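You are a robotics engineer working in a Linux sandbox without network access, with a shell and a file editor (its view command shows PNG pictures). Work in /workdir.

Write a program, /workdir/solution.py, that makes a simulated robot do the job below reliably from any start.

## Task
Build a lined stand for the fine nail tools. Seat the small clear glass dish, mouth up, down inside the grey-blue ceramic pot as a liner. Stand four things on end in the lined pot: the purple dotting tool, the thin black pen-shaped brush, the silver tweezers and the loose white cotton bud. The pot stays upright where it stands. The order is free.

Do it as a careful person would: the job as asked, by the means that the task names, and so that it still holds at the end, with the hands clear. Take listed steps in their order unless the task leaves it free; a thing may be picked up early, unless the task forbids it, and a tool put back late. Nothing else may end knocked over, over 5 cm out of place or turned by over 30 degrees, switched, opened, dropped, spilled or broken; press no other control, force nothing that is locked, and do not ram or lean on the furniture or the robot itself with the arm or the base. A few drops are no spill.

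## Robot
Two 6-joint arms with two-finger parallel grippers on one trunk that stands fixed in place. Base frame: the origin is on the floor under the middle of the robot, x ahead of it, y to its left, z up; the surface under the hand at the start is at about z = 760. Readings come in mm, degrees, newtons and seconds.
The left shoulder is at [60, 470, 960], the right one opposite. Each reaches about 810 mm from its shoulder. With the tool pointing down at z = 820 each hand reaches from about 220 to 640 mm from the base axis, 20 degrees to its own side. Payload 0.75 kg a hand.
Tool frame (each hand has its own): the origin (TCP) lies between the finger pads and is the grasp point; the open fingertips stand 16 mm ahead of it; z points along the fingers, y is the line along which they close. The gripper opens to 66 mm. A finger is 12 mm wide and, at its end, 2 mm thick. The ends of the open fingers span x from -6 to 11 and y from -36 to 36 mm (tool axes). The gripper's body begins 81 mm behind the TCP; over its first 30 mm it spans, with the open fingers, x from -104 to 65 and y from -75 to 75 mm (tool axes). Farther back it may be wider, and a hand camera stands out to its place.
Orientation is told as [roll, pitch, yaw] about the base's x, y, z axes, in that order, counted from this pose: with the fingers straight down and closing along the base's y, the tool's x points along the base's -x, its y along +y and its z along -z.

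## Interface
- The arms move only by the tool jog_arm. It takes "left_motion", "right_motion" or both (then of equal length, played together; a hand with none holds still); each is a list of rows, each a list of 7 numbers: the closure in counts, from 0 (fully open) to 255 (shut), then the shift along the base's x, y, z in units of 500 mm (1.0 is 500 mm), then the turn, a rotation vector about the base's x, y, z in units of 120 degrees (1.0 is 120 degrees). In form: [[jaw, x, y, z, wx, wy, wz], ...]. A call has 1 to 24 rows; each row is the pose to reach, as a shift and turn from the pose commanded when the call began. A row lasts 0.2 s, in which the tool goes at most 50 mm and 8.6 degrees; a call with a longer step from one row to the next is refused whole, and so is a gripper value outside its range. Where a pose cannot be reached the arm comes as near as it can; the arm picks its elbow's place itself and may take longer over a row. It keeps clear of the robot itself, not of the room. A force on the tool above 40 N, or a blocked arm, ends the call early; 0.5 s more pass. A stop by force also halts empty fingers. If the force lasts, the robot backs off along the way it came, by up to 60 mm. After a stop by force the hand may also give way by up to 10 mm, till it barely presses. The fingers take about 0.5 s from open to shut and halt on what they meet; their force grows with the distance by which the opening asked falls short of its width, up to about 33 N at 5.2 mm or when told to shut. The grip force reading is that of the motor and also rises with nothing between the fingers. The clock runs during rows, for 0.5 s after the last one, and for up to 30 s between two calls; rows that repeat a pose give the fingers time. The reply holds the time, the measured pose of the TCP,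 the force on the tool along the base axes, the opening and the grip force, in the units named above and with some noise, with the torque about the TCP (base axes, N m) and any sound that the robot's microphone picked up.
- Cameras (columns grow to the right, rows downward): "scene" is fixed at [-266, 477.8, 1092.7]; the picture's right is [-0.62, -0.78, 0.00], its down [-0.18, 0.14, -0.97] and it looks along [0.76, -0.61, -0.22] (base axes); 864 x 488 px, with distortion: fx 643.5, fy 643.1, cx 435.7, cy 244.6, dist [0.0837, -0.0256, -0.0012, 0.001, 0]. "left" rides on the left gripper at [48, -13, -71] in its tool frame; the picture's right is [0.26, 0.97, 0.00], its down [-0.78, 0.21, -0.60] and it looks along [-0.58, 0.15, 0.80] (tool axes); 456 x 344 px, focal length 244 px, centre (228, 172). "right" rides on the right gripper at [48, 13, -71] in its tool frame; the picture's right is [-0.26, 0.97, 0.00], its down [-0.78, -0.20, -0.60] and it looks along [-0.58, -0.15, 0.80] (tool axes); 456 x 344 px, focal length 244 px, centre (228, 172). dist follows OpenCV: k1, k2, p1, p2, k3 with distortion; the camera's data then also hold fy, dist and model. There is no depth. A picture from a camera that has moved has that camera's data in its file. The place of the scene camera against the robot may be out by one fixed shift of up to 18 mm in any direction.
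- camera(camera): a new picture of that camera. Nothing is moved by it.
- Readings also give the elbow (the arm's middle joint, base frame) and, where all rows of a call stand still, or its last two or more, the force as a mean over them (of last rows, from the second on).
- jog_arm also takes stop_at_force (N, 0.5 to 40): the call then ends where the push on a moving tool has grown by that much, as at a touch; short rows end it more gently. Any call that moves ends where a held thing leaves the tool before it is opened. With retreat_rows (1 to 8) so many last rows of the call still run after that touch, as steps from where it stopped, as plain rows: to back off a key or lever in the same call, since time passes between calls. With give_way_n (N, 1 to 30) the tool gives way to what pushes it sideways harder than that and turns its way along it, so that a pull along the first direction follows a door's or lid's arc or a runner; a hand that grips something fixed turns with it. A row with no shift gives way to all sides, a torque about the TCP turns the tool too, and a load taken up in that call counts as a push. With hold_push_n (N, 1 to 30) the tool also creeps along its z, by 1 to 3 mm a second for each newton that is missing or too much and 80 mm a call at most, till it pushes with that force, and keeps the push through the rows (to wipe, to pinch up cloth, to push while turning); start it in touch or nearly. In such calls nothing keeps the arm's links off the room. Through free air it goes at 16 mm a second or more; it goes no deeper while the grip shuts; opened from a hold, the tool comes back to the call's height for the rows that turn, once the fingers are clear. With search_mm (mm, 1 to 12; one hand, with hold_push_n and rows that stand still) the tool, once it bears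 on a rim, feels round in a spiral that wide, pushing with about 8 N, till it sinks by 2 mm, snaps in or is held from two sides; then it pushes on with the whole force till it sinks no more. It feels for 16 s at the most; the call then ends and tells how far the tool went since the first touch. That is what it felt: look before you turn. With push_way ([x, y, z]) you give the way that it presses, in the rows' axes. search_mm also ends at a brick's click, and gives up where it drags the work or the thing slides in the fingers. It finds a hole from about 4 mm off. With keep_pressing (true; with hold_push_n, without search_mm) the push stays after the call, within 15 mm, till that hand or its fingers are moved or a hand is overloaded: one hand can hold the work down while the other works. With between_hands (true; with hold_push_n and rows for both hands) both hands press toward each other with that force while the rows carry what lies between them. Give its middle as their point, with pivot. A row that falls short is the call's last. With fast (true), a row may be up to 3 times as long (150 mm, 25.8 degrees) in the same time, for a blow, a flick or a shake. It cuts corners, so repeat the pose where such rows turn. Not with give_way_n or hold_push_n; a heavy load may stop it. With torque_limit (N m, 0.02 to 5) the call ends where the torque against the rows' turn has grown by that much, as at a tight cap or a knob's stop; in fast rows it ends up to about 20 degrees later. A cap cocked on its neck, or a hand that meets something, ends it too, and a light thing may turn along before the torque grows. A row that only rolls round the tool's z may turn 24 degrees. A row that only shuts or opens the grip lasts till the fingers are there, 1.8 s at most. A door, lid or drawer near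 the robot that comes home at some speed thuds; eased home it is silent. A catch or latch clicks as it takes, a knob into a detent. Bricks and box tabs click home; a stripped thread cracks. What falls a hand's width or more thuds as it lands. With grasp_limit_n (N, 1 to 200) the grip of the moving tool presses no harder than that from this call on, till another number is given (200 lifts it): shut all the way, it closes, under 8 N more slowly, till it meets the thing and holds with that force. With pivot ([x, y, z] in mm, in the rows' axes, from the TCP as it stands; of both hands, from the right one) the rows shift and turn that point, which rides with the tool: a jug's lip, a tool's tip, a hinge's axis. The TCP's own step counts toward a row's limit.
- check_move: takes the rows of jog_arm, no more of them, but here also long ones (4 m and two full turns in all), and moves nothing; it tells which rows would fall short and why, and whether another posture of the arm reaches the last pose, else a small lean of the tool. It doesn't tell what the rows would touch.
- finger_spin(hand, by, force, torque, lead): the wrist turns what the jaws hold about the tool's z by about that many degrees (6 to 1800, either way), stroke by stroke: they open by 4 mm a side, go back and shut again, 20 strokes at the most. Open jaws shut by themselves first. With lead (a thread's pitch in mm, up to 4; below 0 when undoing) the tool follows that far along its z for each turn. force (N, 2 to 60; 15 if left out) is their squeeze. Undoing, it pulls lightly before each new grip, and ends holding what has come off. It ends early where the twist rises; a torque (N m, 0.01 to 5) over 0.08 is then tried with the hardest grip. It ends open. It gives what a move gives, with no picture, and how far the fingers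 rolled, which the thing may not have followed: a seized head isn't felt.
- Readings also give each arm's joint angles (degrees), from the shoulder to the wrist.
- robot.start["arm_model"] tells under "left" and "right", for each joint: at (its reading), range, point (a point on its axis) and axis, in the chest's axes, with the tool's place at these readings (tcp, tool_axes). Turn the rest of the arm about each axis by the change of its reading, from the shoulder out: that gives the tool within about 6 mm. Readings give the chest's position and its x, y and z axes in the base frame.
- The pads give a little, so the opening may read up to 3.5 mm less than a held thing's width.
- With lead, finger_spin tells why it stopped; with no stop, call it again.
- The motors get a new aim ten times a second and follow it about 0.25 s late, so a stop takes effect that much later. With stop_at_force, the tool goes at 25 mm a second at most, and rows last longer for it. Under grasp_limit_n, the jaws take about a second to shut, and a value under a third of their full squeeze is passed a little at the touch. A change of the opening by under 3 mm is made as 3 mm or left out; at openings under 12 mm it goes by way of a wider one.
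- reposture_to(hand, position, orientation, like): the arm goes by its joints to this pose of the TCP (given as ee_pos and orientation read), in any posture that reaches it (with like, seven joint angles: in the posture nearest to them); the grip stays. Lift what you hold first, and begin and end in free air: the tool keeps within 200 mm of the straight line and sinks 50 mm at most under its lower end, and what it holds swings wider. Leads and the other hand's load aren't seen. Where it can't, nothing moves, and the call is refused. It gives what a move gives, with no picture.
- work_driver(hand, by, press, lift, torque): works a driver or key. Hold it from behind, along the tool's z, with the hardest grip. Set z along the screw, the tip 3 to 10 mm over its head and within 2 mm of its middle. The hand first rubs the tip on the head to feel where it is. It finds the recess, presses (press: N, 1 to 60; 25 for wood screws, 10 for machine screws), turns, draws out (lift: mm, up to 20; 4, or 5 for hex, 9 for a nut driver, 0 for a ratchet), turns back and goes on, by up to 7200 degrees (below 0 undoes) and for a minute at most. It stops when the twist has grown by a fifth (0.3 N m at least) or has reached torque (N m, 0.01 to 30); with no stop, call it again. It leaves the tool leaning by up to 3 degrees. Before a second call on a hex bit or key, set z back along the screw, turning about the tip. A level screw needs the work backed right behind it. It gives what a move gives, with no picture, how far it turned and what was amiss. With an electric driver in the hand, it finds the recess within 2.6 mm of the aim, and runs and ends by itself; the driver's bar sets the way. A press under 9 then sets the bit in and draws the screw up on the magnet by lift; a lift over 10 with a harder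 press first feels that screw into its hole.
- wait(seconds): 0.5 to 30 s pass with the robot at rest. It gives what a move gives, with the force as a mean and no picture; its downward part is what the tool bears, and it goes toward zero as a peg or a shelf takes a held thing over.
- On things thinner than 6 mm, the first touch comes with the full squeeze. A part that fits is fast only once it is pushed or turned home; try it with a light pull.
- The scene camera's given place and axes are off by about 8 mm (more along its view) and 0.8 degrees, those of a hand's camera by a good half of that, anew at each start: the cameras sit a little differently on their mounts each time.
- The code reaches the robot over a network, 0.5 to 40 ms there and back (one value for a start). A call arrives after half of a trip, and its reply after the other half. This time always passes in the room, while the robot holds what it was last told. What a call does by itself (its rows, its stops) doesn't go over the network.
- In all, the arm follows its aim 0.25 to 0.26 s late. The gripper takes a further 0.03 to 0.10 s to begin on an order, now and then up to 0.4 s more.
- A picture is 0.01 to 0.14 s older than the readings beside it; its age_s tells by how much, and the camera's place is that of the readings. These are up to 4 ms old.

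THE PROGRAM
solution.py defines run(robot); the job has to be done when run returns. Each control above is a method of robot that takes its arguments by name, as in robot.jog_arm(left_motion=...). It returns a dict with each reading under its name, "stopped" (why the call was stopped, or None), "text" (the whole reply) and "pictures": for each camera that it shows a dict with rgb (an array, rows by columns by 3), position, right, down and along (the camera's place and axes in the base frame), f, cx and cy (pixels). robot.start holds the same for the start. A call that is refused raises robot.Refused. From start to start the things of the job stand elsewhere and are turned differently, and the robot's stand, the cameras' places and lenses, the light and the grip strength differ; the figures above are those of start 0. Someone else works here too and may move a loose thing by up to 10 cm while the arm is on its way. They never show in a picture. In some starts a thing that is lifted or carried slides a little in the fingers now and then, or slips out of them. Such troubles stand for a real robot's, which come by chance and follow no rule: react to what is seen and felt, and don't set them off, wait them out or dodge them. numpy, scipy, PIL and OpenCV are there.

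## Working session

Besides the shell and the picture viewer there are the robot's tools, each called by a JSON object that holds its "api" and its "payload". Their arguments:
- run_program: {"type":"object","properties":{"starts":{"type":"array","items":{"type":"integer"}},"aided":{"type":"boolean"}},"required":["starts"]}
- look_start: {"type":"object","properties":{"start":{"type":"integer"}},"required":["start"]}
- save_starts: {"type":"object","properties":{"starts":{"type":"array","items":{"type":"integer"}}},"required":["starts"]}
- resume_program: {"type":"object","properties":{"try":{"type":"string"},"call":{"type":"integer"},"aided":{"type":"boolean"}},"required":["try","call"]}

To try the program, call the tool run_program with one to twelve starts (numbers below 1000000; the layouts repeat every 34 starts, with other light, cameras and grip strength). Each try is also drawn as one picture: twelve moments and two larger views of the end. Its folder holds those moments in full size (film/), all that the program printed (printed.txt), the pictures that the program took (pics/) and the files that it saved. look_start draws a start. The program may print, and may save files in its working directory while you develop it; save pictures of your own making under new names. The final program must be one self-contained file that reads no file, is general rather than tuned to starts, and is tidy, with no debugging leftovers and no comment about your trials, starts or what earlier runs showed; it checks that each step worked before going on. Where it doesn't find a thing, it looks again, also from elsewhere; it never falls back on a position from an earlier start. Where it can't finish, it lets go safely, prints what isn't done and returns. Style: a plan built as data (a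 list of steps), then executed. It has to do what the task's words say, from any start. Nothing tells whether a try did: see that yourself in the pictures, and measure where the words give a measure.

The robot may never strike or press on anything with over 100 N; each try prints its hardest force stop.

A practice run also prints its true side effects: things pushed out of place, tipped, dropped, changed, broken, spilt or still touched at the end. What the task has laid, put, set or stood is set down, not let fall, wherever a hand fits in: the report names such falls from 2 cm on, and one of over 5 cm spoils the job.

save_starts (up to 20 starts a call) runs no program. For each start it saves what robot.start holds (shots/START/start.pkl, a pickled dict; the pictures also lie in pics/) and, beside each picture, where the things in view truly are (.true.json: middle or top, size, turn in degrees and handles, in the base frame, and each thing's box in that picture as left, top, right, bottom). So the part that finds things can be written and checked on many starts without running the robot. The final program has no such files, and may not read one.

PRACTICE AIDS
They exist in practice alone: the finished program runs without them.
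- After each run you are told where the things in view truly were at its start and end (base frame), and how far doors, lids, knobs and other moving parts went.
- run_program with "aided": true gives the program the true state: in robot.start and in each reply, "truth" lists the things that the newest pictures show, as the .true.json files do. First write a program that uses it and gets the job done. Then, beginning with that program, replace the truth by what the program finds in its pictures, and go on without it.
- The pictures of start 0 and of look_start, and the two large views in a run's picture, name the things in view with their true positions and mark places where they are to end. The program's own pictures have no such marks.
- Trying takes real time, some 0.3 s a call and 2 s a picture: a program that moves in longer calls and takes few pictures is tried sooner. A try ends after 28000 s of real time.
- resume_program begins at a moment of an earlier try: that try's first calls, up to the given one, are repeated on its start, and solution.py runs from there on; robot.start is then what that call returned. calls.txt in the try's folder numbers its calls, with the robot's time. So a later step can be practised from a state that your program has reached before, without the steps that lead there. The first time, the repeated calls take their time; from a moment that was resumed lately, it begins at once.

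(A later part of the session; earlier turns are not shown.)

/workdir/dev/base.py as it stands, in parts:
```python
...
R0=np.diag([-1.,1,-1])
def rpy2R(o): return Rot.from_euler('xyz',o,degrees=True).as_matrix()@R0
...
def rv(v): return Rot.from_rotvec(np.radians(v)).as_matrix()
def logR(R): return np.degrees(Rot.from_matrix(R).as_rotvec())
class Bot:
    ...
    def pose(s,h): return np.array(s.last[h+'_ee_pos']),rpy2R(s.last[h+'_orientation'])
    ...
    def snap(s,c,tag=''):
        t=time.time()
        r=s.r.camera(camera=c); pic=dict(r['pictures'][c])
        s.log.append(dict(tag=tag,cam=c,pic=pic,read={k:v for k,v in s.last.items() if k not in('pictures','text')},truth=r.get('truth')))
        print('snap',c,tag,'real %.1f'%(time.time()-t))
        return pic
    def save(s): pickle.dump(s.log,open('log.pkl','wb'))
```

View /workdir/dev/v.png

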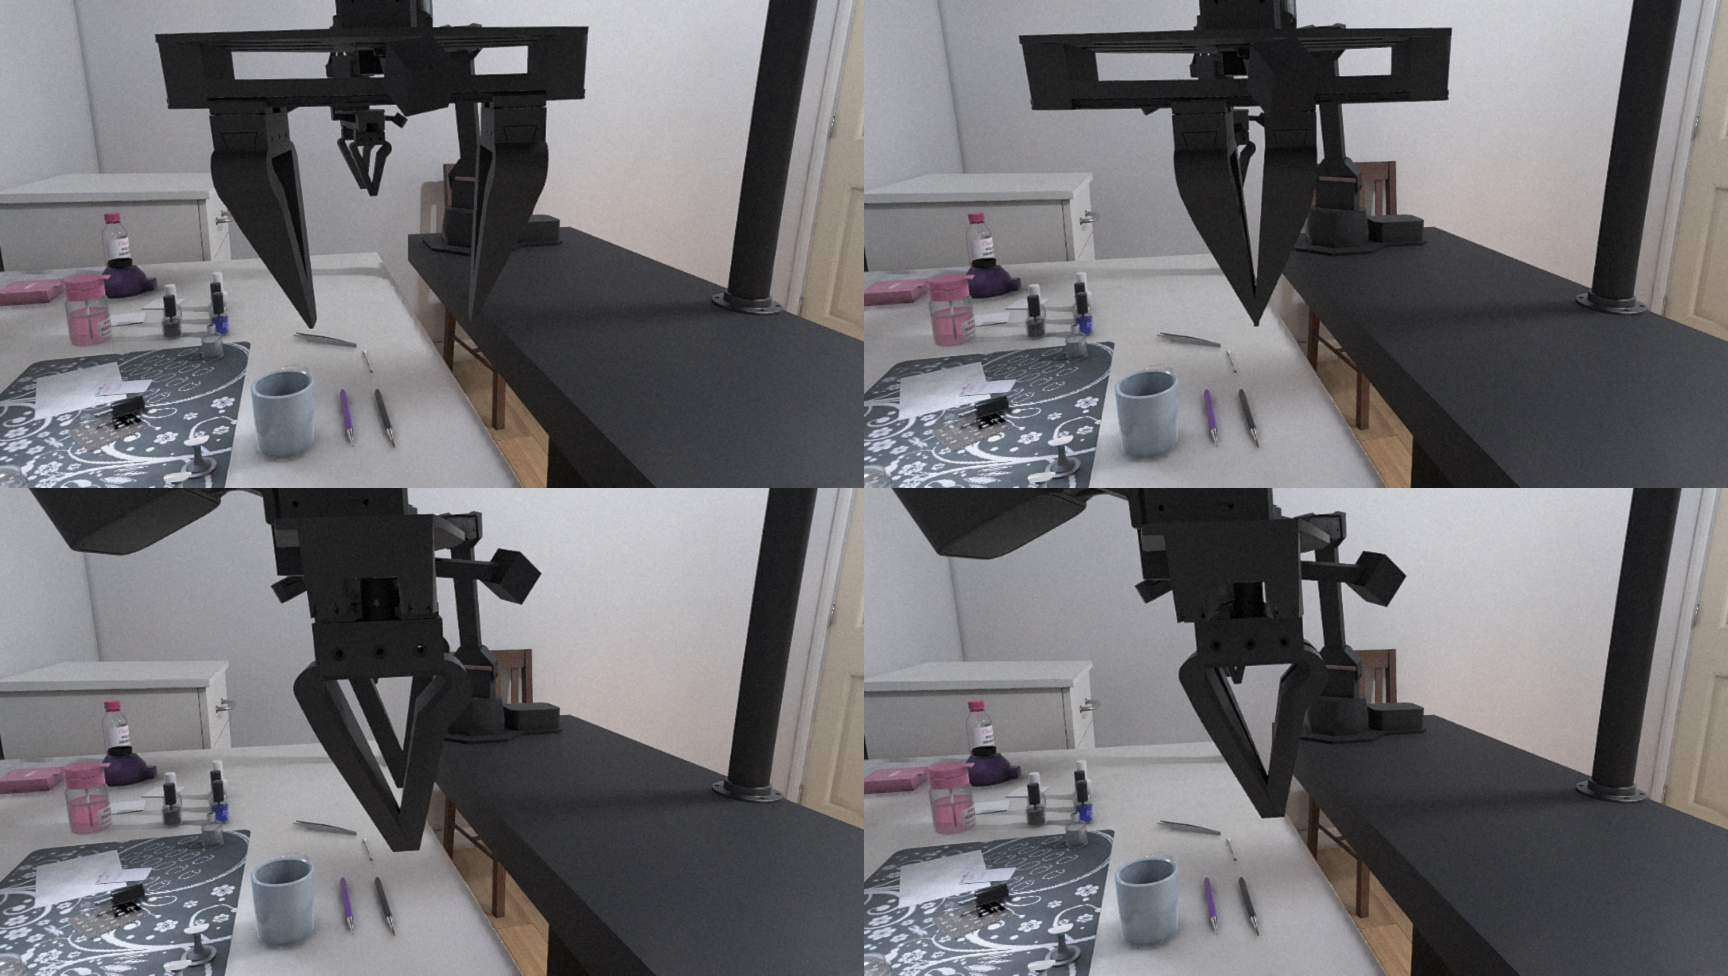

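View /workdir/dev/v2.png

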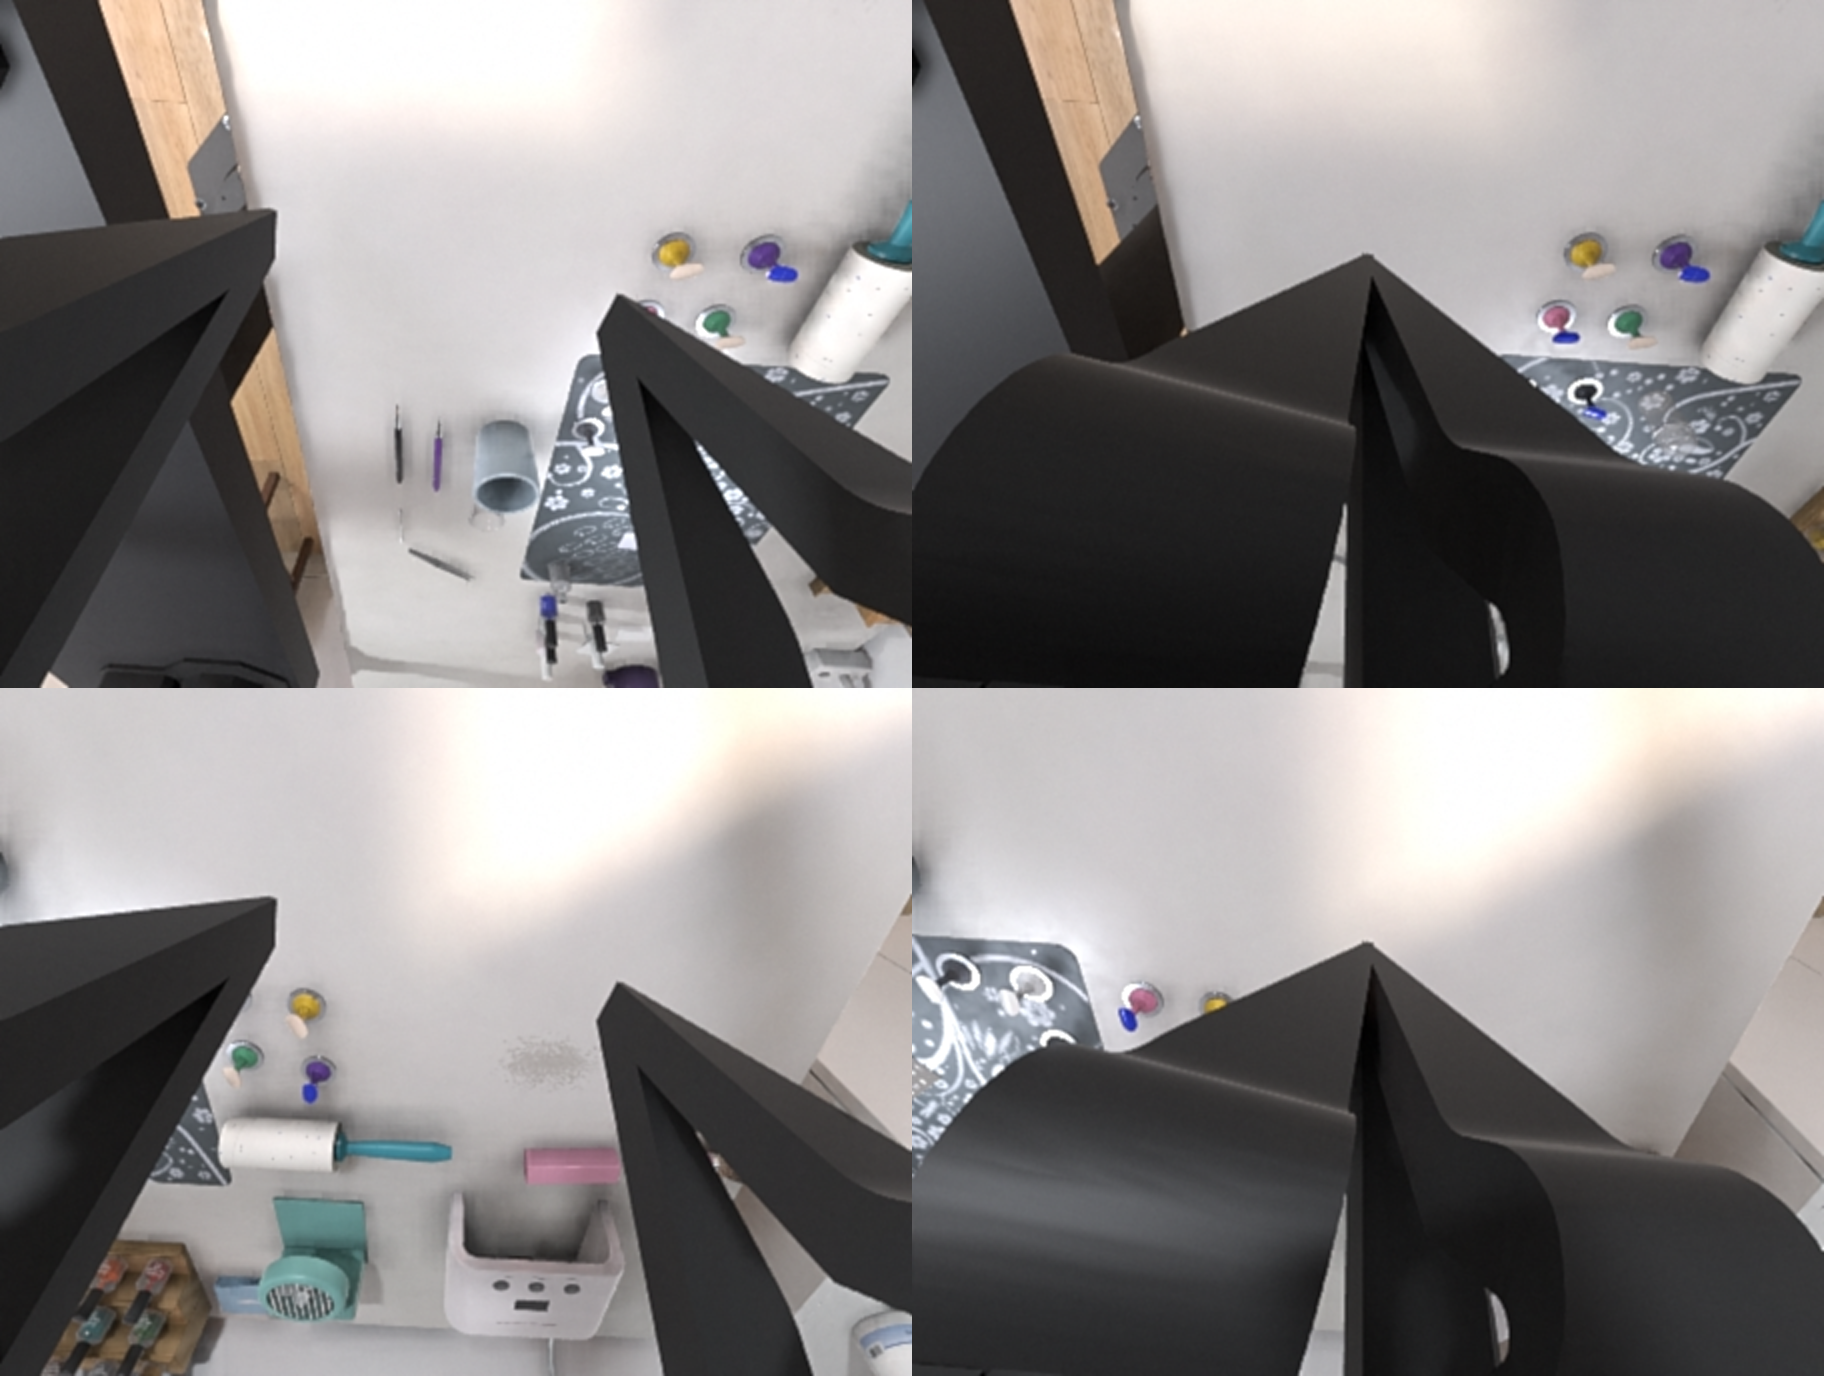

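```bash
cd /workdir; cat shots/2/pics/000_left.true.json; echo; ls runs/003_start26/pics/*.json | head -3; cat runs/003_start26/pics/007_left.json; python3 - <<'E'
import pickle,json,numpy as np
import sys; sys.path.insert(0,'dev')
from base import *
L=pickle.load(open('runs/003_start26/log.pkl','rb'))
print(L[1]['truth'][:3]); print(L[1]['pic'].keys())
for s in range(0,34,3):
    st=pickle.load(open(f'shots/{s}/start.pkl','rb'))
    for h in ('left','right'):
        p=np.array(st[h+'_ee_pos']);R=rpy2R(st[h+'_orientation']);c=st['pictures'][h]
        print(s,h,np.round(R.T@(c['position']-p),1),np.round(R.T@c['along'],3),np.round(R.T@c['right'],3),c['f'],c['cx'],c['cy'])
E
```

```text
{"time_s": 0.0, "things": [{"name": "glass dish", "centre": [358.0, -10.0, 774.0], "size": [42.0, 41.0, 28.0], "yaw": -23.0, "tilt": 0, "foot_top_z": [760.0, 788.0], "box": [80, 21, 121, 60]}, {"name": "tool pot", "centre": [503.0, 107.0, 795.0], "size": [64.0, 62.0, 70.0], "yaw": 96.0, "tilt": 0, "foot_top_z": [760.0, 830.0], "box": [149, 137, 196, 192]}, {"name": "dotting tool", "centre": [433.0, 157.0, 764.0], "size": [7.0, 8.0, 125.0], "yaw": -90.0, "tilt": 90, "foot_top_z": [760.0, 767.0], "box": [178, 111, 255, 133]}, {"name": "clean-up brush", "centre": [390.0, 167.0, 764.0], "size": [7.0, 8.0, 125.0], "yaw": -90.0, "tilt": 90, "foot_top_z": [760.0, 767.0], "box": [189, 85, 271, 111]}, {"name": "decal tweezers", "centre": [491.0, -174.0, 765.0], "size": [110.0, 5.0, 9.0], "yaw": -56.0, "tilt": 2, "foot_top_z": [758.0, 771.0], "box": [0, 90, 26, 100]}, {"name": "cotton bud", "centre": [390.0, 10.0, 762.0], "size": [4.0, 5.0, 74.0], "yaw": 0.0, "tilt": 90, "foot_top_z": [760.0, 764.0], "box": [95, 60, 149, 76]}, {"name": "tweezers arm", "centre": [491.0, -166.0, 764.0], "moves": "turns",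 "axis": [0.02, -0.02, -1.0], "pivot": [462.0, -127.0, 758.0], "now": -0.0, "shut_open": [0.0, 4.0]}, {"name": "polish brush cap", "centre": [605.0, -155.0, 798.0], "size": [16.0, 16.0, 61.0], "yaw": -115.0, "tilt": 0, "foot_top_z": [767.0, 828.0]}, {"name": "silver stamping polish", "centre": [605.0, -65.0, 785.0], "size": [28.0, 28.0, 47.0], "yaw": -80.0, "tilt": 0, "foot_top_z": [761.0, 808.0]}, {"name": "polish brush cap", "centre": [615.0, -215.0, 798.0], "size": [16.0, 16.0, 61.0], "yaw": -101.0, "tilt": 0, "foot_top_z": [767.0, 828.0]}, {"name": "blue stamping polish", "centre": [605.0, -155.0, 783.0], "size": [28.0, 28.0, 47.0], "yaw": -115.0, "tilt": 0, "foot_top_z": [760.0, 807.0]}, {"name": "white stamping polish", "centre": [615.0, -215.0, 783.0], "size": [28.0, 28.0, 47.0], "yaw": -101.0, "tilt": 0, "foot_top_z": [760.0, 807.0]}, {"name": "practice nail on the grey stand", "centre": [583.0, 215.0, 778.0], "size": [32.0, 32.0, 33.0], "yaw": -78.0, "tilt": 0, "foot_top_z": [761.0, 795.0], "box": [219, 193, 236, 216]}, {"name": "polish brush cap", "centre": [620.0, -280.0, 798.0], "size": [16.0, 16.0, 61.0], "yaw": -59.0, "tilt": 0, "foot_top_z": [767.0, 828.0]}, {"name": "polish brush cap", "centre": [675.0, -160.0, 798.0], "size": [16.0, 16.0, 61.0], "yaw": -87.0, "tilt": 0, "foot_top_z": [767.0, 828.0]}, {"name": "practice nail on the white stand", "centre": [590.0, 270.0, 778.0], "size": [32.0, 32.0, 33.0], "yaw": -95.0, "tilt": 0, "foot_top_z": [761.0, 795.0], "box": [245, 202, 261, 224]}]}
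runs/003_start26/pics/000_left.json
runs/003_start26/pics/000_right.json
runs/003_start26/pics/000_scene.json
{"position": [390.9, 480.2, 1108.8], "right": [0.9998, 0.0174, 0.0124], "down": [0.0067, -0.8025, 0.5967], "along": [0.0203, -0.5964, -0.8024], "f": 244.5, "cx": 228.0, "cy": 172.0, "age_s": 0.104}[{'name': 'glass dish', 'centre': [443.0, -24.0, 774.0], 'size': [42.0, 41.0, 28.0], 'yaw': 3.0, 'tilt': 0, 'foot_top_z': [760.0, 788.0]}, {'name': 'tool pot', 'centre': [451.0, 90.0, 795.0], 'size': [64.0, 62.0, 70.0], 'yaw': -25.0, 'tilt': 0, 'foot_top_z': [760.0, 830.0]}, {'name': 'dotting tool', 'centre': [383.0, 57.0, 764.0], 'size': [7.0, 8.0, 125.0], 'yaw': -90.0, 'tilt': 90, 'foot_top_z': [760.0, 767.0]}]
dict_keys(['position', 'right', 'down', 'along', 'f', 'cx', 'cy', 'age_s', 'rgb'])
0 left [ 48.8 -12.2 -71.2] [-0.577  0.151  0.803] [0.254 0.967 0.   ] 244.5 228.0 172.0
0 right [ 48.   12.5 -71.1] [-0.576 -0.154  0.803] [-0.257  0.967  0.001] 244.5 228.0 172.0
3 left [ 48.5 -13.6 -71.3] [-0.577  0.152  0.802] [ 0.255  0.967 -0.   ] 244.5 228.0 172.0
3 right [ 48.2  12.5 -71.1] [-0.577 -0.153  0.802] [-0.257  0.966  0.   ] 244.5 228.0 172.0
6 left [ 47.7 -11.4 -71.5] [-0.578  0.152  0.802] [0.256 0.967 0.001] 244.5 228.0 172.0
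6 right [ 48.3  12.7 -71. ] [-0.577 -0.153  0.802] [-0.256  0.967 -0.   ] 244.5 228.0 172.0
9 left [ 48.8 -12.6 -71.2] [-0.576  0.154  0.803] [ 0.257  0.966 -0.001] 244.5 228.0 172.0
9 right [ 48.2  12.5 -71.2] [-0.576 -0.152  0.803] [-0.256  0.967  0.   ] 244.5 228.0 172.0
12 left [ 48.9 -13.4 -71.2] [-0.576  0.154  0.803] [ 0.258  0.966 -0.   ] 244.5 228.0 172.0
12 right [ 48.1  12.8 -70.9] [-0.577 -0.153  0.803] [-0.255  0.967  0.001] 244.5 228.0 172.0
15 left [ 47.9 -13.5 -71.1] [-0.577  0.151  0.802] [0.256 0.967 0.002] 244.5 228.0 172.0
15 right [ 45.4  12.1 -68. ] [-0.576 -0.154  0.803] [-0.256  0.967  0.002] 244.5 228.0 172.0
18 left [ 47.5 -12.2 -71.3] [-0.578  0.154  0.802] [ 0.255  0.967 -0.001] 244.5 228.0 172.0
18 right [ 48.1  12.8 -70.8] [-0.578 -0.152  0.802] [-0.256  0.967 -0.001] 244.5 228.0 172.0
21 left [ 49.  -12.7 -71.4] [-0.579  0.154  0.801] [ 0.256  0.967 -0.001] 244.5 228.0 172.0
21 right [ 48.1  12.6 -71.2] [-0.579 -0.152  0.801] [-0.257  0.967 -0.001] 244.5 228.0 172.0
24 left [ 47.4 -11.9 -71.2] [-0.578  0.152  0.802] [0.255 0.967 0.   ] 244.5 228.0 172.0
24 right [ 48.1  13.  -70.9] [-0.577 -0.153  0.803] [-0.257  0.966 -0.   ] 244.5 228.0 172.0
27 left [ 49.  -13.  -71.3] [-0.576  0.153  0.803] [ 0.256  0.967 -0.001] 244.5 228.0 172.0
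27 right [ 47.8  12.5 -71.1] [-0.576 -0.152  0.803] [-0.256  0.967 -0.   ] 244.5 228.0 172.0
30 left [ 47.6 -12.2 -71.3] [-0.577  0.153  0.803] [ 0.256  0.967 -0.   ] 244.5 228.0 172.0
30 right [ 48.2  12.6 -71.3] [-0.577 -0.153  0.802] [-0.256  0.967 -0.   ] 244.5 228.0 172.0
33 left [ 48.2 -13.7 -71.2] [-0.577  0.151  0.803] [0.256 0.967 0.001] 244.5 228.0 172.0
33 right [ 47.8  12.7 -71.3] [-0.577 -0.155  0.802] [-0.257  0.966  0.002] 244.5 228.0 172.0
```

```bash
cd /workdir; cat > dev/pnp0.py <<'E'
import pickle,json,numpy as np,sys
sys.path.insert(0,'dev')
from base import *
from scipy.optimize import least_squares
a=np.linspace(0,2*np.pi,48,endpoint=False)
def ring(c,r,z): return np.c_[c[0]+r*np.cos(a),c[1]+r*np.sin(a),np.full(48,z)]
def pts(t):
    c=t['centre'];n=t['name']
    if n=='tool pot': return np.vstack([ring(c,29,761),ring(c,31,770),ring(c,31.7,829)])
    if n=='glass dish': return np.vstack([ring(c,17,760),ring(c,21,788)])
    if n in('dotting tool','clean-up brush'):
        return np.array([[c[0]+3.7*np.cos(x),c[1]+y,763.7+3.7*np.sin(x)] for x in a for y in(-60,30)]+[[c[0],c[1]+62.5,763.7],[c[0],c[1]-62.5,763.7]])
    if n=='cotton bud': return np.array([[c[0]+2.2*np.cos(x),c[1]+y,762.2+2.2*np.sin(x)] for x in a for y in(-35.5,35.5)]+[[c[0],c[1]+37,762.2],[c[0],c[1]-37,762.2]])
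    if n=='polish brush cap' and c[2]==798: return np.vstack([ring(c,8,803),ring(c,7,828)])
for s in range(34):
    st=pickle.load(open(f'shots/{s}/start.pkl','rb'))
    for h in ('left','right'):
        p=np.array(st[h+'_ee_pos']);c=st['pictures'][h]
        T=[t for t in json.load(open(f'shots/{s}/pics/000_{h}.true.json'))['things'] if 'box' in t and pts(t) is not None]
        T=[t for t in T if min(t['box'][:2])>1 and t['box'][2]<454 and t['box'][3]<342]
        C=np.c_[c['right'],c['down'],c['along']]
        def res(x):
            Rr=rv(x[3:]);o=p+x[:3]+Rr@(c['position']-p);out=[]
            for t in T:
                q=(pts(t)-o)@(Rr@C);uv=q[:,:2]/q[:,2:]*c['f']+[228,172]
                out+=list(np.r_[uv.min(0),uv.max(0)]-t['box']-np.array([.5,.5,-.5,-.5]))
            return np.r_[out,x[:3]/30,x[3:]/10]
        if len(T)<4: continue
        r=least_squares(res,np.zeros(6),loss='soft_l1',f_scale=0.6)
        cov=np.linalg.inv(r.jac.T@r.jac)*0.25
        print(s,h,len(T),np.round(r.x,1),'sd',np.round(np.sqrt(np.diag(cov)),1),'medres %.2f'%np.median(abs(r.fun[:-6])))
E
python3 dev/pnp0.py
```

```text
0 left 4 [-9.8  4.   1.3 -1.   3.1 -1.4] sd [8.1 5.2 3.1 0.9 1.7 0.3] medres 0.31
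0 right 7 [11.2  4.5 11.8 -0.8  1.8  0.7] sd [4.  2.6 2.6 0.4 0.8 0.2] medres 0.44
1 right 4 [ 12.2 -10.8   8.8  -4.1   1.1   0.4] sd [6.5 6.7 4.5 1.3 1.5 0.4] medres 0.34
2 left 5 [ 1.1 -3.1  0.6 -1.5  1.4  0.6] sd [4.6 4.4 2.1 0.8 0.9 0.4] medres 0.57
2 right 6 [-0.6 -4.6 16.3  3.7  4.1 -1.5] sd [3.  3.2 3.3 0.6 0.7 0.2] medres 0.42
3 right 5 [  5.1 -15.9  27.5   4.5   2.3   1.2] sd [7.9 9.2 9.1 1.6 1.9 0.6] medres 2.08
4 left 4 [ 6.9 -4.9  7.3  1.1 -0.7 -1.5] sd [5.6 5.9 5.  0.8 1.  0.4] medres 0.30
5 left 4 [ 9.1  6.1 -4.9  2.8  1.9 -2.7] sd [7.4 3.8 2.2 0.7 1.6 0.2] medres 0.45
5 right 6 [-4.   2.7 16.6  0.8  1.5  3.7] sd [4.5 4.2 3.4 0.7 0.9 0.2] medres 0.78
6 left 4 [ 9.5 -7.9 -2.9  0.3 -0.1 -3.6] sd [9.1 3.6 2.1 0.6 1.8 0.3] medres 0.46
6 right 5 [15.5  7.9 12.4 -4.1 -0.5 -3.3] sd [4.8 3.7 3.4 0.6 1.  0.2] medres 0.46
8 left 5 [-1.1 -7.8  4.   1.3 -2.9 -4.5] sd [5.  2.8 1.9 0.5 0.9 0.2] medres 0.45
8 right 7 [ 1.2 14.5  9.9  1.6  1.5 -0.7] sd [4.8 2.5 3.4 0.4 0.9 0.2] medres 0.38
9 right 5 [ 3.7  4.6 -4.5  1.5 -0.7 -0.4] sd [6.8 2.7 4.9 0.5 1.4 0.2] medres 0.46
10 left 5 [-13.4  -3.6  11.4  -0.9   2.8  -0.5] sd [5.5 4.6 3.1 0.9 1.  0.2] medres 0.50
10 right 6 [-1.7  1.2  4.8  0.2 -1.8  2.4] sd [3.6 3.  2.6 0.6 0.9 0.2] medres 0.64
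11 left 4 [-0.7 -1.2  5.9 -2.4 -0.5  2.2] sd [7.7 3.1 2.6 0.6 1.3 0.2] medres 0.42
11 right 6 [ 1.1  9.   1.9 -3.1 -2.2  2.5] sd [3.4 3.7 3.5 0.7 0.9 0.3] medres 0.46
12 left 4 [11.8  3.1  0.1  1.2  2.2 -4. ] sd [8.5 5.4 4.8 0.8 1.5 0.3] medres 0.34
12 right 7 [ -5.7 -11.1   3.5   0.6  -3.3   2.3] sd [5.7 5.1 6.2 1.  1.5 0.3] medres 1.13
13 left 4 [  6.3 -10.3   7.6  -1.2   2.2  -4.1] sd [7.2 8.  3.7 1.1 1.2 0.5] medres 0.34
13 right 7 [  4.7 -10.1  -3.9  -0.4   1.6  -0.4] sd [4.  3.8 3.8 0.7 0.9 0.3] medres 0.60
14 left 5 [ 8.2  0.   0.7  2.6  1.4 -1.5] sd [7.3 5.1 2.3 0.9 1.5 0.3] medres 0.46
14 right 5 [ 29.1 -44.   27.3   4.6   4.4   4.2] sd [16.3 17.2  9.6  2.6  2.8  0.9] medres 1.56
15 left 4 [12.4 -4.4  5.3  2.1 -1.4  2.7] sd [9.8 4.8 2.4 0.7 1.6 0.3] medres 0.44
15 right 7 [ -3.5 -30.8  28.9   4.1   4.4   0.4] sd [6.  5.1 5.1 0.7 1.1 0.4] medres 0.93
16 left 5 [ 7.2  5.  -1.2  4.1 -0.7 -2.4] sd [3.7 2.6 2.2 0.5 0.9 0.2] medres 0.35
16 right 4 [-4.9 15.5  4.7 -0.9 -3.1 -1.9] sd [9.  6.3 5.5 1.  1.5 0.4] medres 0.35
17 right 6 [ 1.  -4.9  3.3  5.1  4.  -1.6] sd [3.2 2.5 2.6 0.5 0.8 0.2] medres 0.44
18 left 4 [17.4  4.  -3.4  0.6  3.5 -2.8] sd [4.5 4.5 2.1 0.8 0.9 0.3] medres 0.34
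18 right 7 [ 5.3  3.2 13.5 -0.1  2.5 -2.4] sd [3.2 3.4 4.2 0.7 0.9 0.3] medres 0.87
19 right 7 [-1.  -5.7 -4.   0.9 -0.5 -2.9] sd [4.2 4.  3.4 0.7 0.9 0.2] medres 0.72
20 left 4 [-9.4 -2.6  3.8 -2.9  1.2 -1.4] sd [4.4 3.2 3.3 0.7 0.9 0.3] medres 0.17
20 right 6 [  5.  -15.6  12.   -3.    1.   -1.3] sd [3.8 3.3 3.6 0.7 0.9 0.2] medres 0.48
21 left 5 [-3.8 -2.   6.6 -1.3  0.1  1.9] sd [7.1 5.2 4.1 0.9 1.4 0.4] medres 0.45
21 right 6 [  6.8 -38.4  17.4   3.9  -0.5   0.4] sd [7.3 9.7 7.2 1.5 1.5 0.6] medres 1.06
22 left 5 [ 9.4 -0.8  7.8 -1.7  4.1 -1. ] sd [7.6 3.9 4.  0.6 1.4 0.4] medres 0.41
22 right 7 [ -4.4 -13.6  -1.7   4.1   2.2  -4.8] sd [3.2 2.9 2.7 0.7 0.8 0.2] medres 0.67
23 left 4 [ 3.1  4.7  1.   0.4  4.1 -1.9] sd [4.3 3.3 3.1 0.7 1.  0.3] medres 0.37
23 right 5 [ 2.6 -9.9 -0.1  2.5  4.8 -0.6] sd [4.8 3.8 4.6 0.8 1.2 0.3] medres 0.40
24 left 4 [ 0.5 -6.2 -6.5 -1.7 -1.8 -1.6] sd [8.  3.2 1.7 0.6 1.6 0.2] medres 0.27
24 right 5 [  2.4  -1.5 -11.8  -4.1  -1.9   0. ] sd [5.8 3.7 8.1 0.9 1.7 0.5] medres 0.61
25 left 5 [ 4.8 -8.1  9.8  1.9  4.3 -0.1] sd [6.9 5.7 2.7 1.  1.3 0.3] medres 0.43
25 right 6 [-6.7  6.8  5.   2.5  1.1 -0. ] sd [5.5 2.6 3.6 0.4 1.  0.2] medres 0.42
26 left 4 [10.2 11.4  4.1  1.3  4.8  1.8] sd [9.3 4.4 4.7 0.7 1.7 0.4] medres 0.22
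26 right 5 [-1.2 -9.5  9.4 -1.7  3.3  4.6] sd [5.3 3.3 3.5 0.6 1.3 0.2] medres 0.39
27 left 4 [ 1.5 -2.9  3.7  2.7  0.2  1.6] sd [4.2 4.1 2.9 0.8 1.  0.3] medres 0.36
27 right 5 [ 1.2 -5.5  5.8 -2.9  0.   1.4] sd [5.2 4.6 4.3 0.9 1.3 0.2] medres 0.26
28 left 5 [  5.5 -15.7   0.6  -3.    1.3  -3. ] sd [6.3 3.7 2.5 0.6 1.1 0.2] medres 0.34
28 right 6 [ 0.1  1.1  2.6 -2.1 -2.4 -2.3] sd [3.6 4.  4.2 0.9 0.9 0.1] medres 0.45
29 left 4 [ 6.7 -8.8  5.1 -0.4 -0.2 -4.9] sd [8.7 3.9 3.8 0.6 1.7 0.3] medres 0.26
29 right 7 [-0.2 -5.7  5.  -3.7  0.7  0.3] sd [2.8 2.6 2.4 0.6 0.7 0.1] medres 0.56
30 left 5 [ 1.4 -1.3 -4.5  5.2 -1.7  0.8] sd [5.7 4.8 3.1 0.8 1.  0.3] medres 0.66
30 right 6 [ 6.4 -8.  -2.2 -2.6 -1.6  2.2] sd [3.5 3.1 3.5 0.7 0.9 0.2] medres 0.40
32 left 4 [ 8.6 -0.7  5.3  2.   1.5  1.8] sd [9.2 5.7 4.4 0.9 1.5 0.3] medres 0.59
32 right 7 [-6.7 -1.4  3.6  1.3 -0.3 -1. ] sd [3.1 3.4 2.8 0.7 0.8 0.2] medres 0.59
```

View /workdir/runs/003_start26/film.png

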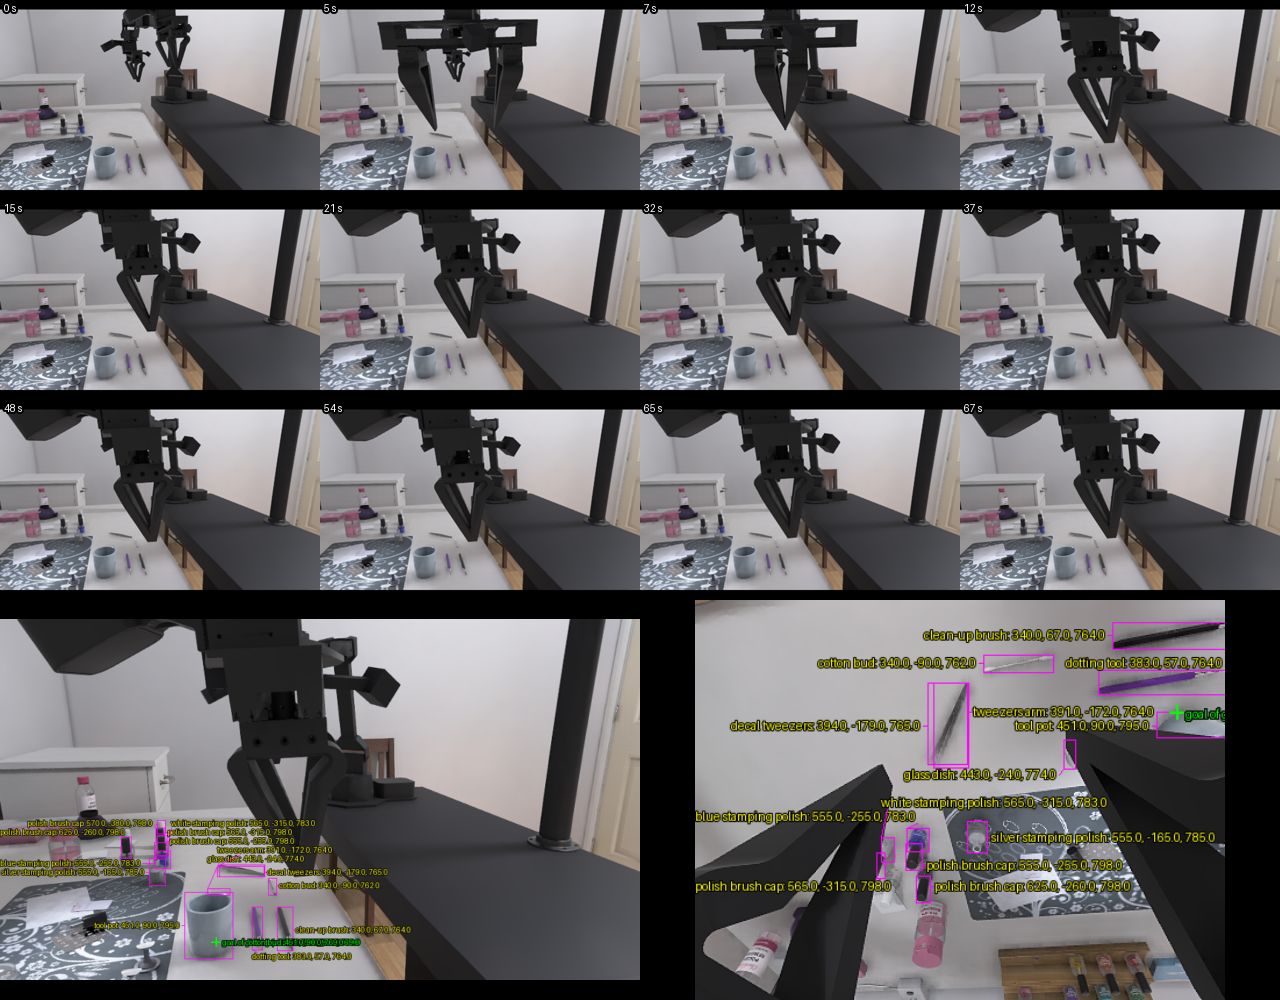

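```bash
cd /workdir; python3 -c "
import cv2,numpy as np
a=[cv2.imread(f'shots/{k}/pics/000_scene.png') for k in (31,24,1,21)]
cv2.imwrite('dev/v.png',np.vstack([np.hstack(a[:2]),np.hstack(a[2:])]))
"; pip list 2>/dev/null | head -40; which gcc cc
```

```text
which: no gcc in (/usr/local/sbin:/usr/local/bin:/usr/sbin:/usr/bin:/sbin:/bin)
which: no cc in (/usr/local/sbin:/usr/local/bin:/usr/sbin:/usr/bin:/sbin:/bin)
```

View /workdir/dev/v.png

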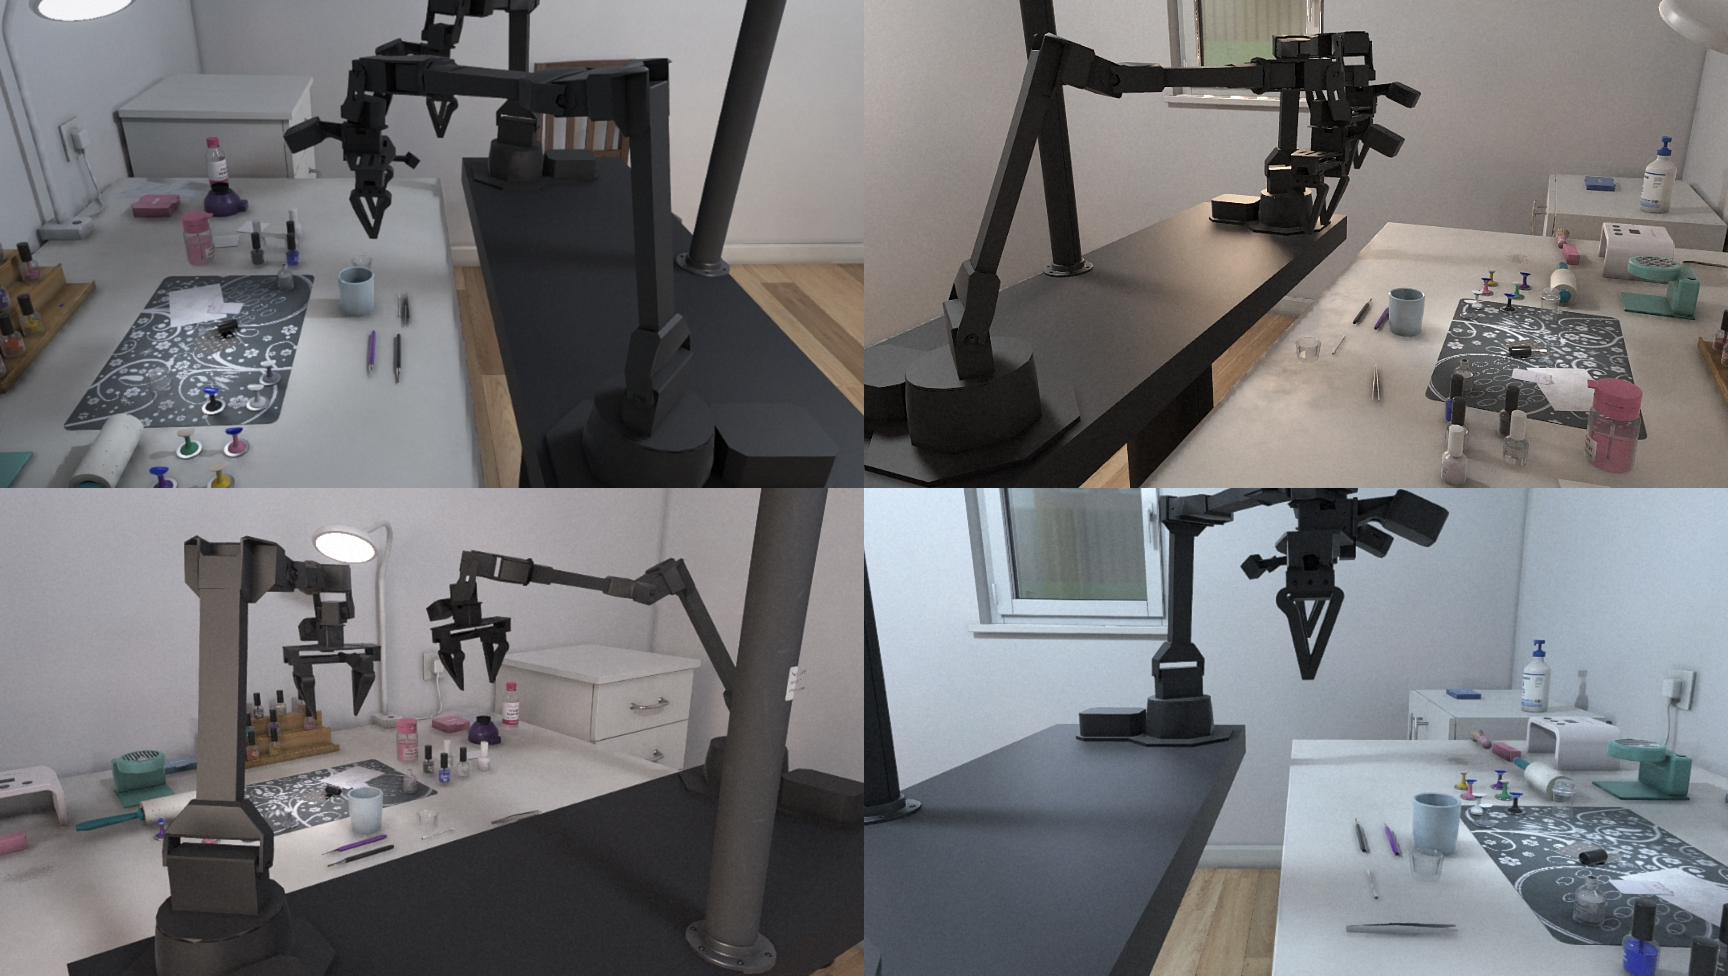

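```bash
cd /workdir; cat > dev/kin.py <<'E'
SIDE={'left':-1,'right':1}
SH={'left':np.array([60,470,960.]),'right':np.array([60,-470,960.])}
UP,FORE,HAND,KINK=305.9,300.,200.,11.31
RFIX=np.array([[0,0,1],[0,1,0],[-1,0,0.]])
LIM=np.array([[-175,175],[-104,70],[2,178],[-175,175],[-105,126],[-175,175]])
def rx(a): c,s=np.cos(np.radians(a)),np.sin(np.radians(a)); return np.array([[1,0,0],[0,c,-s],[0,s,c]])
def ry(a): c,s=np.cos(np.radians(a)),np.sin(np.radians(a)); return np.array([[c,0,s],[0,1,0],[-s,0,c]])
def rz(a): c,s=np.cos(np.radians(a)),np.sin(np.radians(a)); return np.array([[c,-s,0],[s,c,0],[0,0,1]])
def fk(h,q):
    s=SIDE[h];A=rz(s*q[0]);F=A@ry(q[1]+q[2]-90)
    R=F@rx(s*q[3])@ry(q[4])@rx(s*q[5])@RFIX
    return SH[h]+(A@ry(q[1]+KINK-90))[:,0]*UP+F[:,0]*FORE+R[:,2]*HAND,R
def ik(h,p,R):
    s=SIDE[h];w=p-R[:,2]*HAND-SH[h];d=np.linalg.norm(w)
    if d>UP+FORE-1: return None
    az=np.degrees(np.arctan2(w[1],w[0]));el=np.degrees(np.arcsin(w[2]/d))
    a=np.degrees(np.arccos((UP**2+d*d-FORE**2)/(2*UP*d)));b=np.degrees(np.arccos((FORE**2+d*d-UP**2)/(2*FORE*d)))
    q2=90-KINK-el-a;q3=a+b+KINK
    M=(rz(az)@ry(q2+q3-90)).T@R@RFIX.T
    q5=np.degrees(np.arccos(np.clip(M[0,0],-1,1)));q4=np.degrees(np.arctan2(M[1,0],-M[2,0]));q6=np.degrees(np.arctan2(M[0,1],M[0,2]))
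    return np.array([s*az,q2,q3,s*q4,q5,s*q6])
def ok(q,m=5): return q is not None and (q>LIM[:,0]+m).all() and (q<LIM[:,1]-m).all()
def Rtool(yaw,pitch=0,roll=0): return rz(yaw)@R0@ry(pitch)@rx(roll)
E
python3 - <<'E'
import sys,pickle
exec(open('dev/base.py').read()); exec(open('dev/kin.py').read())
for s in (0,5,9):
  st=pickle.load(open(f'shots/{s}/start.pkl','rb'))
  for h in SIDE:
    q=np.delete(st['arm_model'][h]['at'],2);p,R=fk(h,q)
    print(np.round(p-st[h+'_ee_pos'],2),np.round(logR(R@rpy2R(st[h+'_orientation']).T),2),np.round(ik(h,p,R)-q,3))
L=pickle.load(open('runs/003_start26/log.pkl','rb'))
for l in L[::2]:
    st=l['read'];h='left';q=np.delete(st['left_joint angles'],2);p,R=fk(h,q);print(q,np.round(p-st[h+'_ee_pos'],2),np.round(logR(R@rpy2R(st[h+'_orientation']).T),2))
print(Rtool(0,20))
E
```

```text
[ 0.13 -0.23 -0.29] [-0.03  0.01 -0.09] [ 0. -0.  0. -0.  0. -0.]
[ 0.32  0.36 -0.13] [-0.03  0.05  0.07] [ 0.  0.  0. -0. -0.  0.]
[ 0.08 -0.22 -0.31] [-0.04  0.06 -0.02] [ 0. -0. -0. -0.  0.  0.]
[ 0.06  0.44 -0.43] [-0.03  0.02  0.03] [0. 0. 0. 0. 0. 0.]
[ 0.28 -0.27 -0.15] [-0.01  0.01  0.01] [ 0. -0.  0.  0.  0.  0.]
[-0.01  0.26 -0.33] [-0.04  0.07  0.09] [ 0. -0.  0.  0. -0.  0.]
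[  6.7  -4.8  99.9  -0.2  84.3 -97.2] [ 0.68  0.24 -0.43] [ 0.08  0.01 -0.02]
[  6.7  -4.8 100.   -0.2  84.2 -97.2] [ 0.53  0.24 -0.45] [ 0.08  0.01 -0.02]
[  6.9  -4.6 100.5  -0.3  84.4  -6.8] [ 0.32 -0.38  0.07] [-0.03  0.04 -0.03]
[  6.9  -4.6 100.7  -0.3  84.4  -6.8] [ 0.42 -0.19  0.34] [ 0.04  0.02 -0.03]
[[-0.93969262  0.         -0.34202014]
 [ 0.          1.          0.        ]
 [ 0.34202014  0.         -0.93969262]]
```

```bash
cd /workdir; cat > dev/bot2.py <<'E'
class Bot2(Bot):
    def q(s,h): return np.delete(np.array(s.last[h+'_joint angles']),2)
    def path(s,h,poses,hold=1,jaw=None,**kw):
        if jaw is not None: s.jaw[h]=jaw
        while poses:
            part,poses=poses[:20],poses[20:]
            if not poses: part=part+[part[-1]]*hold
            p0,Rc=s.cmd[h]
            rows=[[float(x) for x in [s.jaw[h],*((p-p0)/500),*(logR(R@Rc.T)/120)]] for p,R in part]
            t=time.time();s.last=s.r.jog_arm(**{h+'_motion':rows},**kw)
            s.cmd[h]=part[-1]
        p,R=s.pose(h)
        qc=ik(h,*s.cmd[h]);qr=ik(h,p,R)
        print(h,'t %.1f'%s.last['time'],'pos',p,'err',np.round(p-s.cmd[h][0],1),np.round(logR(R@s.cmd[h][1].T),1),'q',s.q(h),'dq',None if qc is None or qr is None else np.round(qr-qc,2),'F',s.last[h+'_ft_force'],'w',s.last[h+'_grip_width'],s.last['stopped'])
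        s.log.append(dict(tag='move',hand=h,cmd=s.cmd[h],read={k:v for k,v in s.last.items() if k not in('pictures','text','truth')}))
    def jmove(s,h,p,R,**kw):
        q0=ik(h,*s.cmd[h]);q1=ik(h,np.array(p,float),R)
        n=1
        while True:
            P=[fk(h,q0+(q1-q0)*k/n) for k in range(n+1)]
            if all(np.linalg.norm(a[0]-b[0])<45 and np.linalg.norm(logR(b[1]@a[1].T))<8.3 for a,b in zip(P,P[1:])): break
            n+=1
        s.path(h,P[1:],**kw)
    def line(s,h,p,R=None,step=30,**kw):
        p0,Ra=s.cmd[h];R=Ra if R is None else R;r=logR(R@Ra.T);p=np.array(p,float)
        n=int(max(1,np.ceil(np.linalg.norm(p-p0)/step),np.ceil(np.linalg.norm(r)/8)))
        s.path(h,[(p0+(p-p0)*k/n,rv(r*k/n)@Ra) for k in range(1,n+1)],**kw)
    def truth(s):
        for t in s.last.get('truth',[]): s.T[t['name']]=t
CAM={'left':np.array([48,-12.7,-71.2]),'right':np.array([48,12.7,-71.2])}
def aim(h,target,R,dist,row=75):
    sg=1 if h=='left' else -1
    al=np.array([-.577,.153*sg,.802]);dn=np.array([-.776,.205*sg,-.597])
    d=al+dn*(row-172)/244.5;d/=np.linalg.norm(d)
    return np.array(target)-R@(CAM[h]+d*dist)
E
cat dev/base.py dev/kin.py dev/bot2.py - > solution.py <<'E'
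def run(robot):
    b=Bot2(robot);b.T={};b.truth();T=b.T
    for h in SIDE: b.cmd[h]=(b.cmd[h][0]+[0,0,2],R0); b.snap(h,'start')
    rng=np.random.default_rng(int(abs(robot.start['left_ee_pos'][0]*10)))
    pot=np.array(T['tool pot']['centre'])
    def park(h): b.jmove(h,(300,-SIDE[h]*430,1050),R0)
    def view(h,p,R,tag):
        p=np.array(p,float)
        if not ok(ik(h,p,R)): print('skip',tag,p);return False
        if p[2]<900:
            if not ok(ik(h,np.r_[p[:2],900],R)): print('skip',tag,p);return False
            b.jmove(h,np.r_[p[:2],900],R);b.line(h,p,hold=2)
        else: b.jmove(h,p,R,hold=2)
        b.snap(h,tag)
        if p[2]<900: b.line(h,np.r_[p[:2],900])
        return True
    park('right')
    for h in SIDE:
        s=SIDE[h]
        for x,y,z,yaw,pit in [(290,-s*110,1000,0,0),(380,-s*110,980,0,10),(340,-s*40,950,0,0),(450,-s*170,950,0,-15),(450,-s*170,950,s*60,0),(480,-s*150,950,s*120,0),(430,-s*120,950,-s*60,10)]:
            view(h,(x,y,z),Rtool(yaw,pit),'survey')
        for n in ['glass dish','tool pot','cotton bud','decal tweezers','dotting tool','clean-up brush']:
            c=np.array(T[n]['centre']);az=np.degrees(np.arctan2(c[1]-SH[h][1],c[0]-60))
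            if n=='glass dish': opts=[(az+90,0),(az-90,0),(az,0)]
            elif n=='tool pot': opts=[(az+90,0,15),(az-90,0,-15),(az+35,-55),(az-35,-62)]
            elif n=='decal tweezers': opts=[(T[n]['yaw'],15)]
            elif n=='cotton bud': opts=[(-s*90,15)]
            else: opts=[(90,20)]
            for o in opts:
                R=Rtool(*o)
                if o[1]<-40: p=c+[0,0,85]-R[:,2]*30
                else:
                    p=aim(h,c+rng.normal(0,6,3)*[1,1,0],R,200 if n!='tool pot' else 190)
                    if p[2]<860: p[2]=860
                view(h,p,R,n)
        park(h)
    b.save()
E
```

```text
(no output)
```

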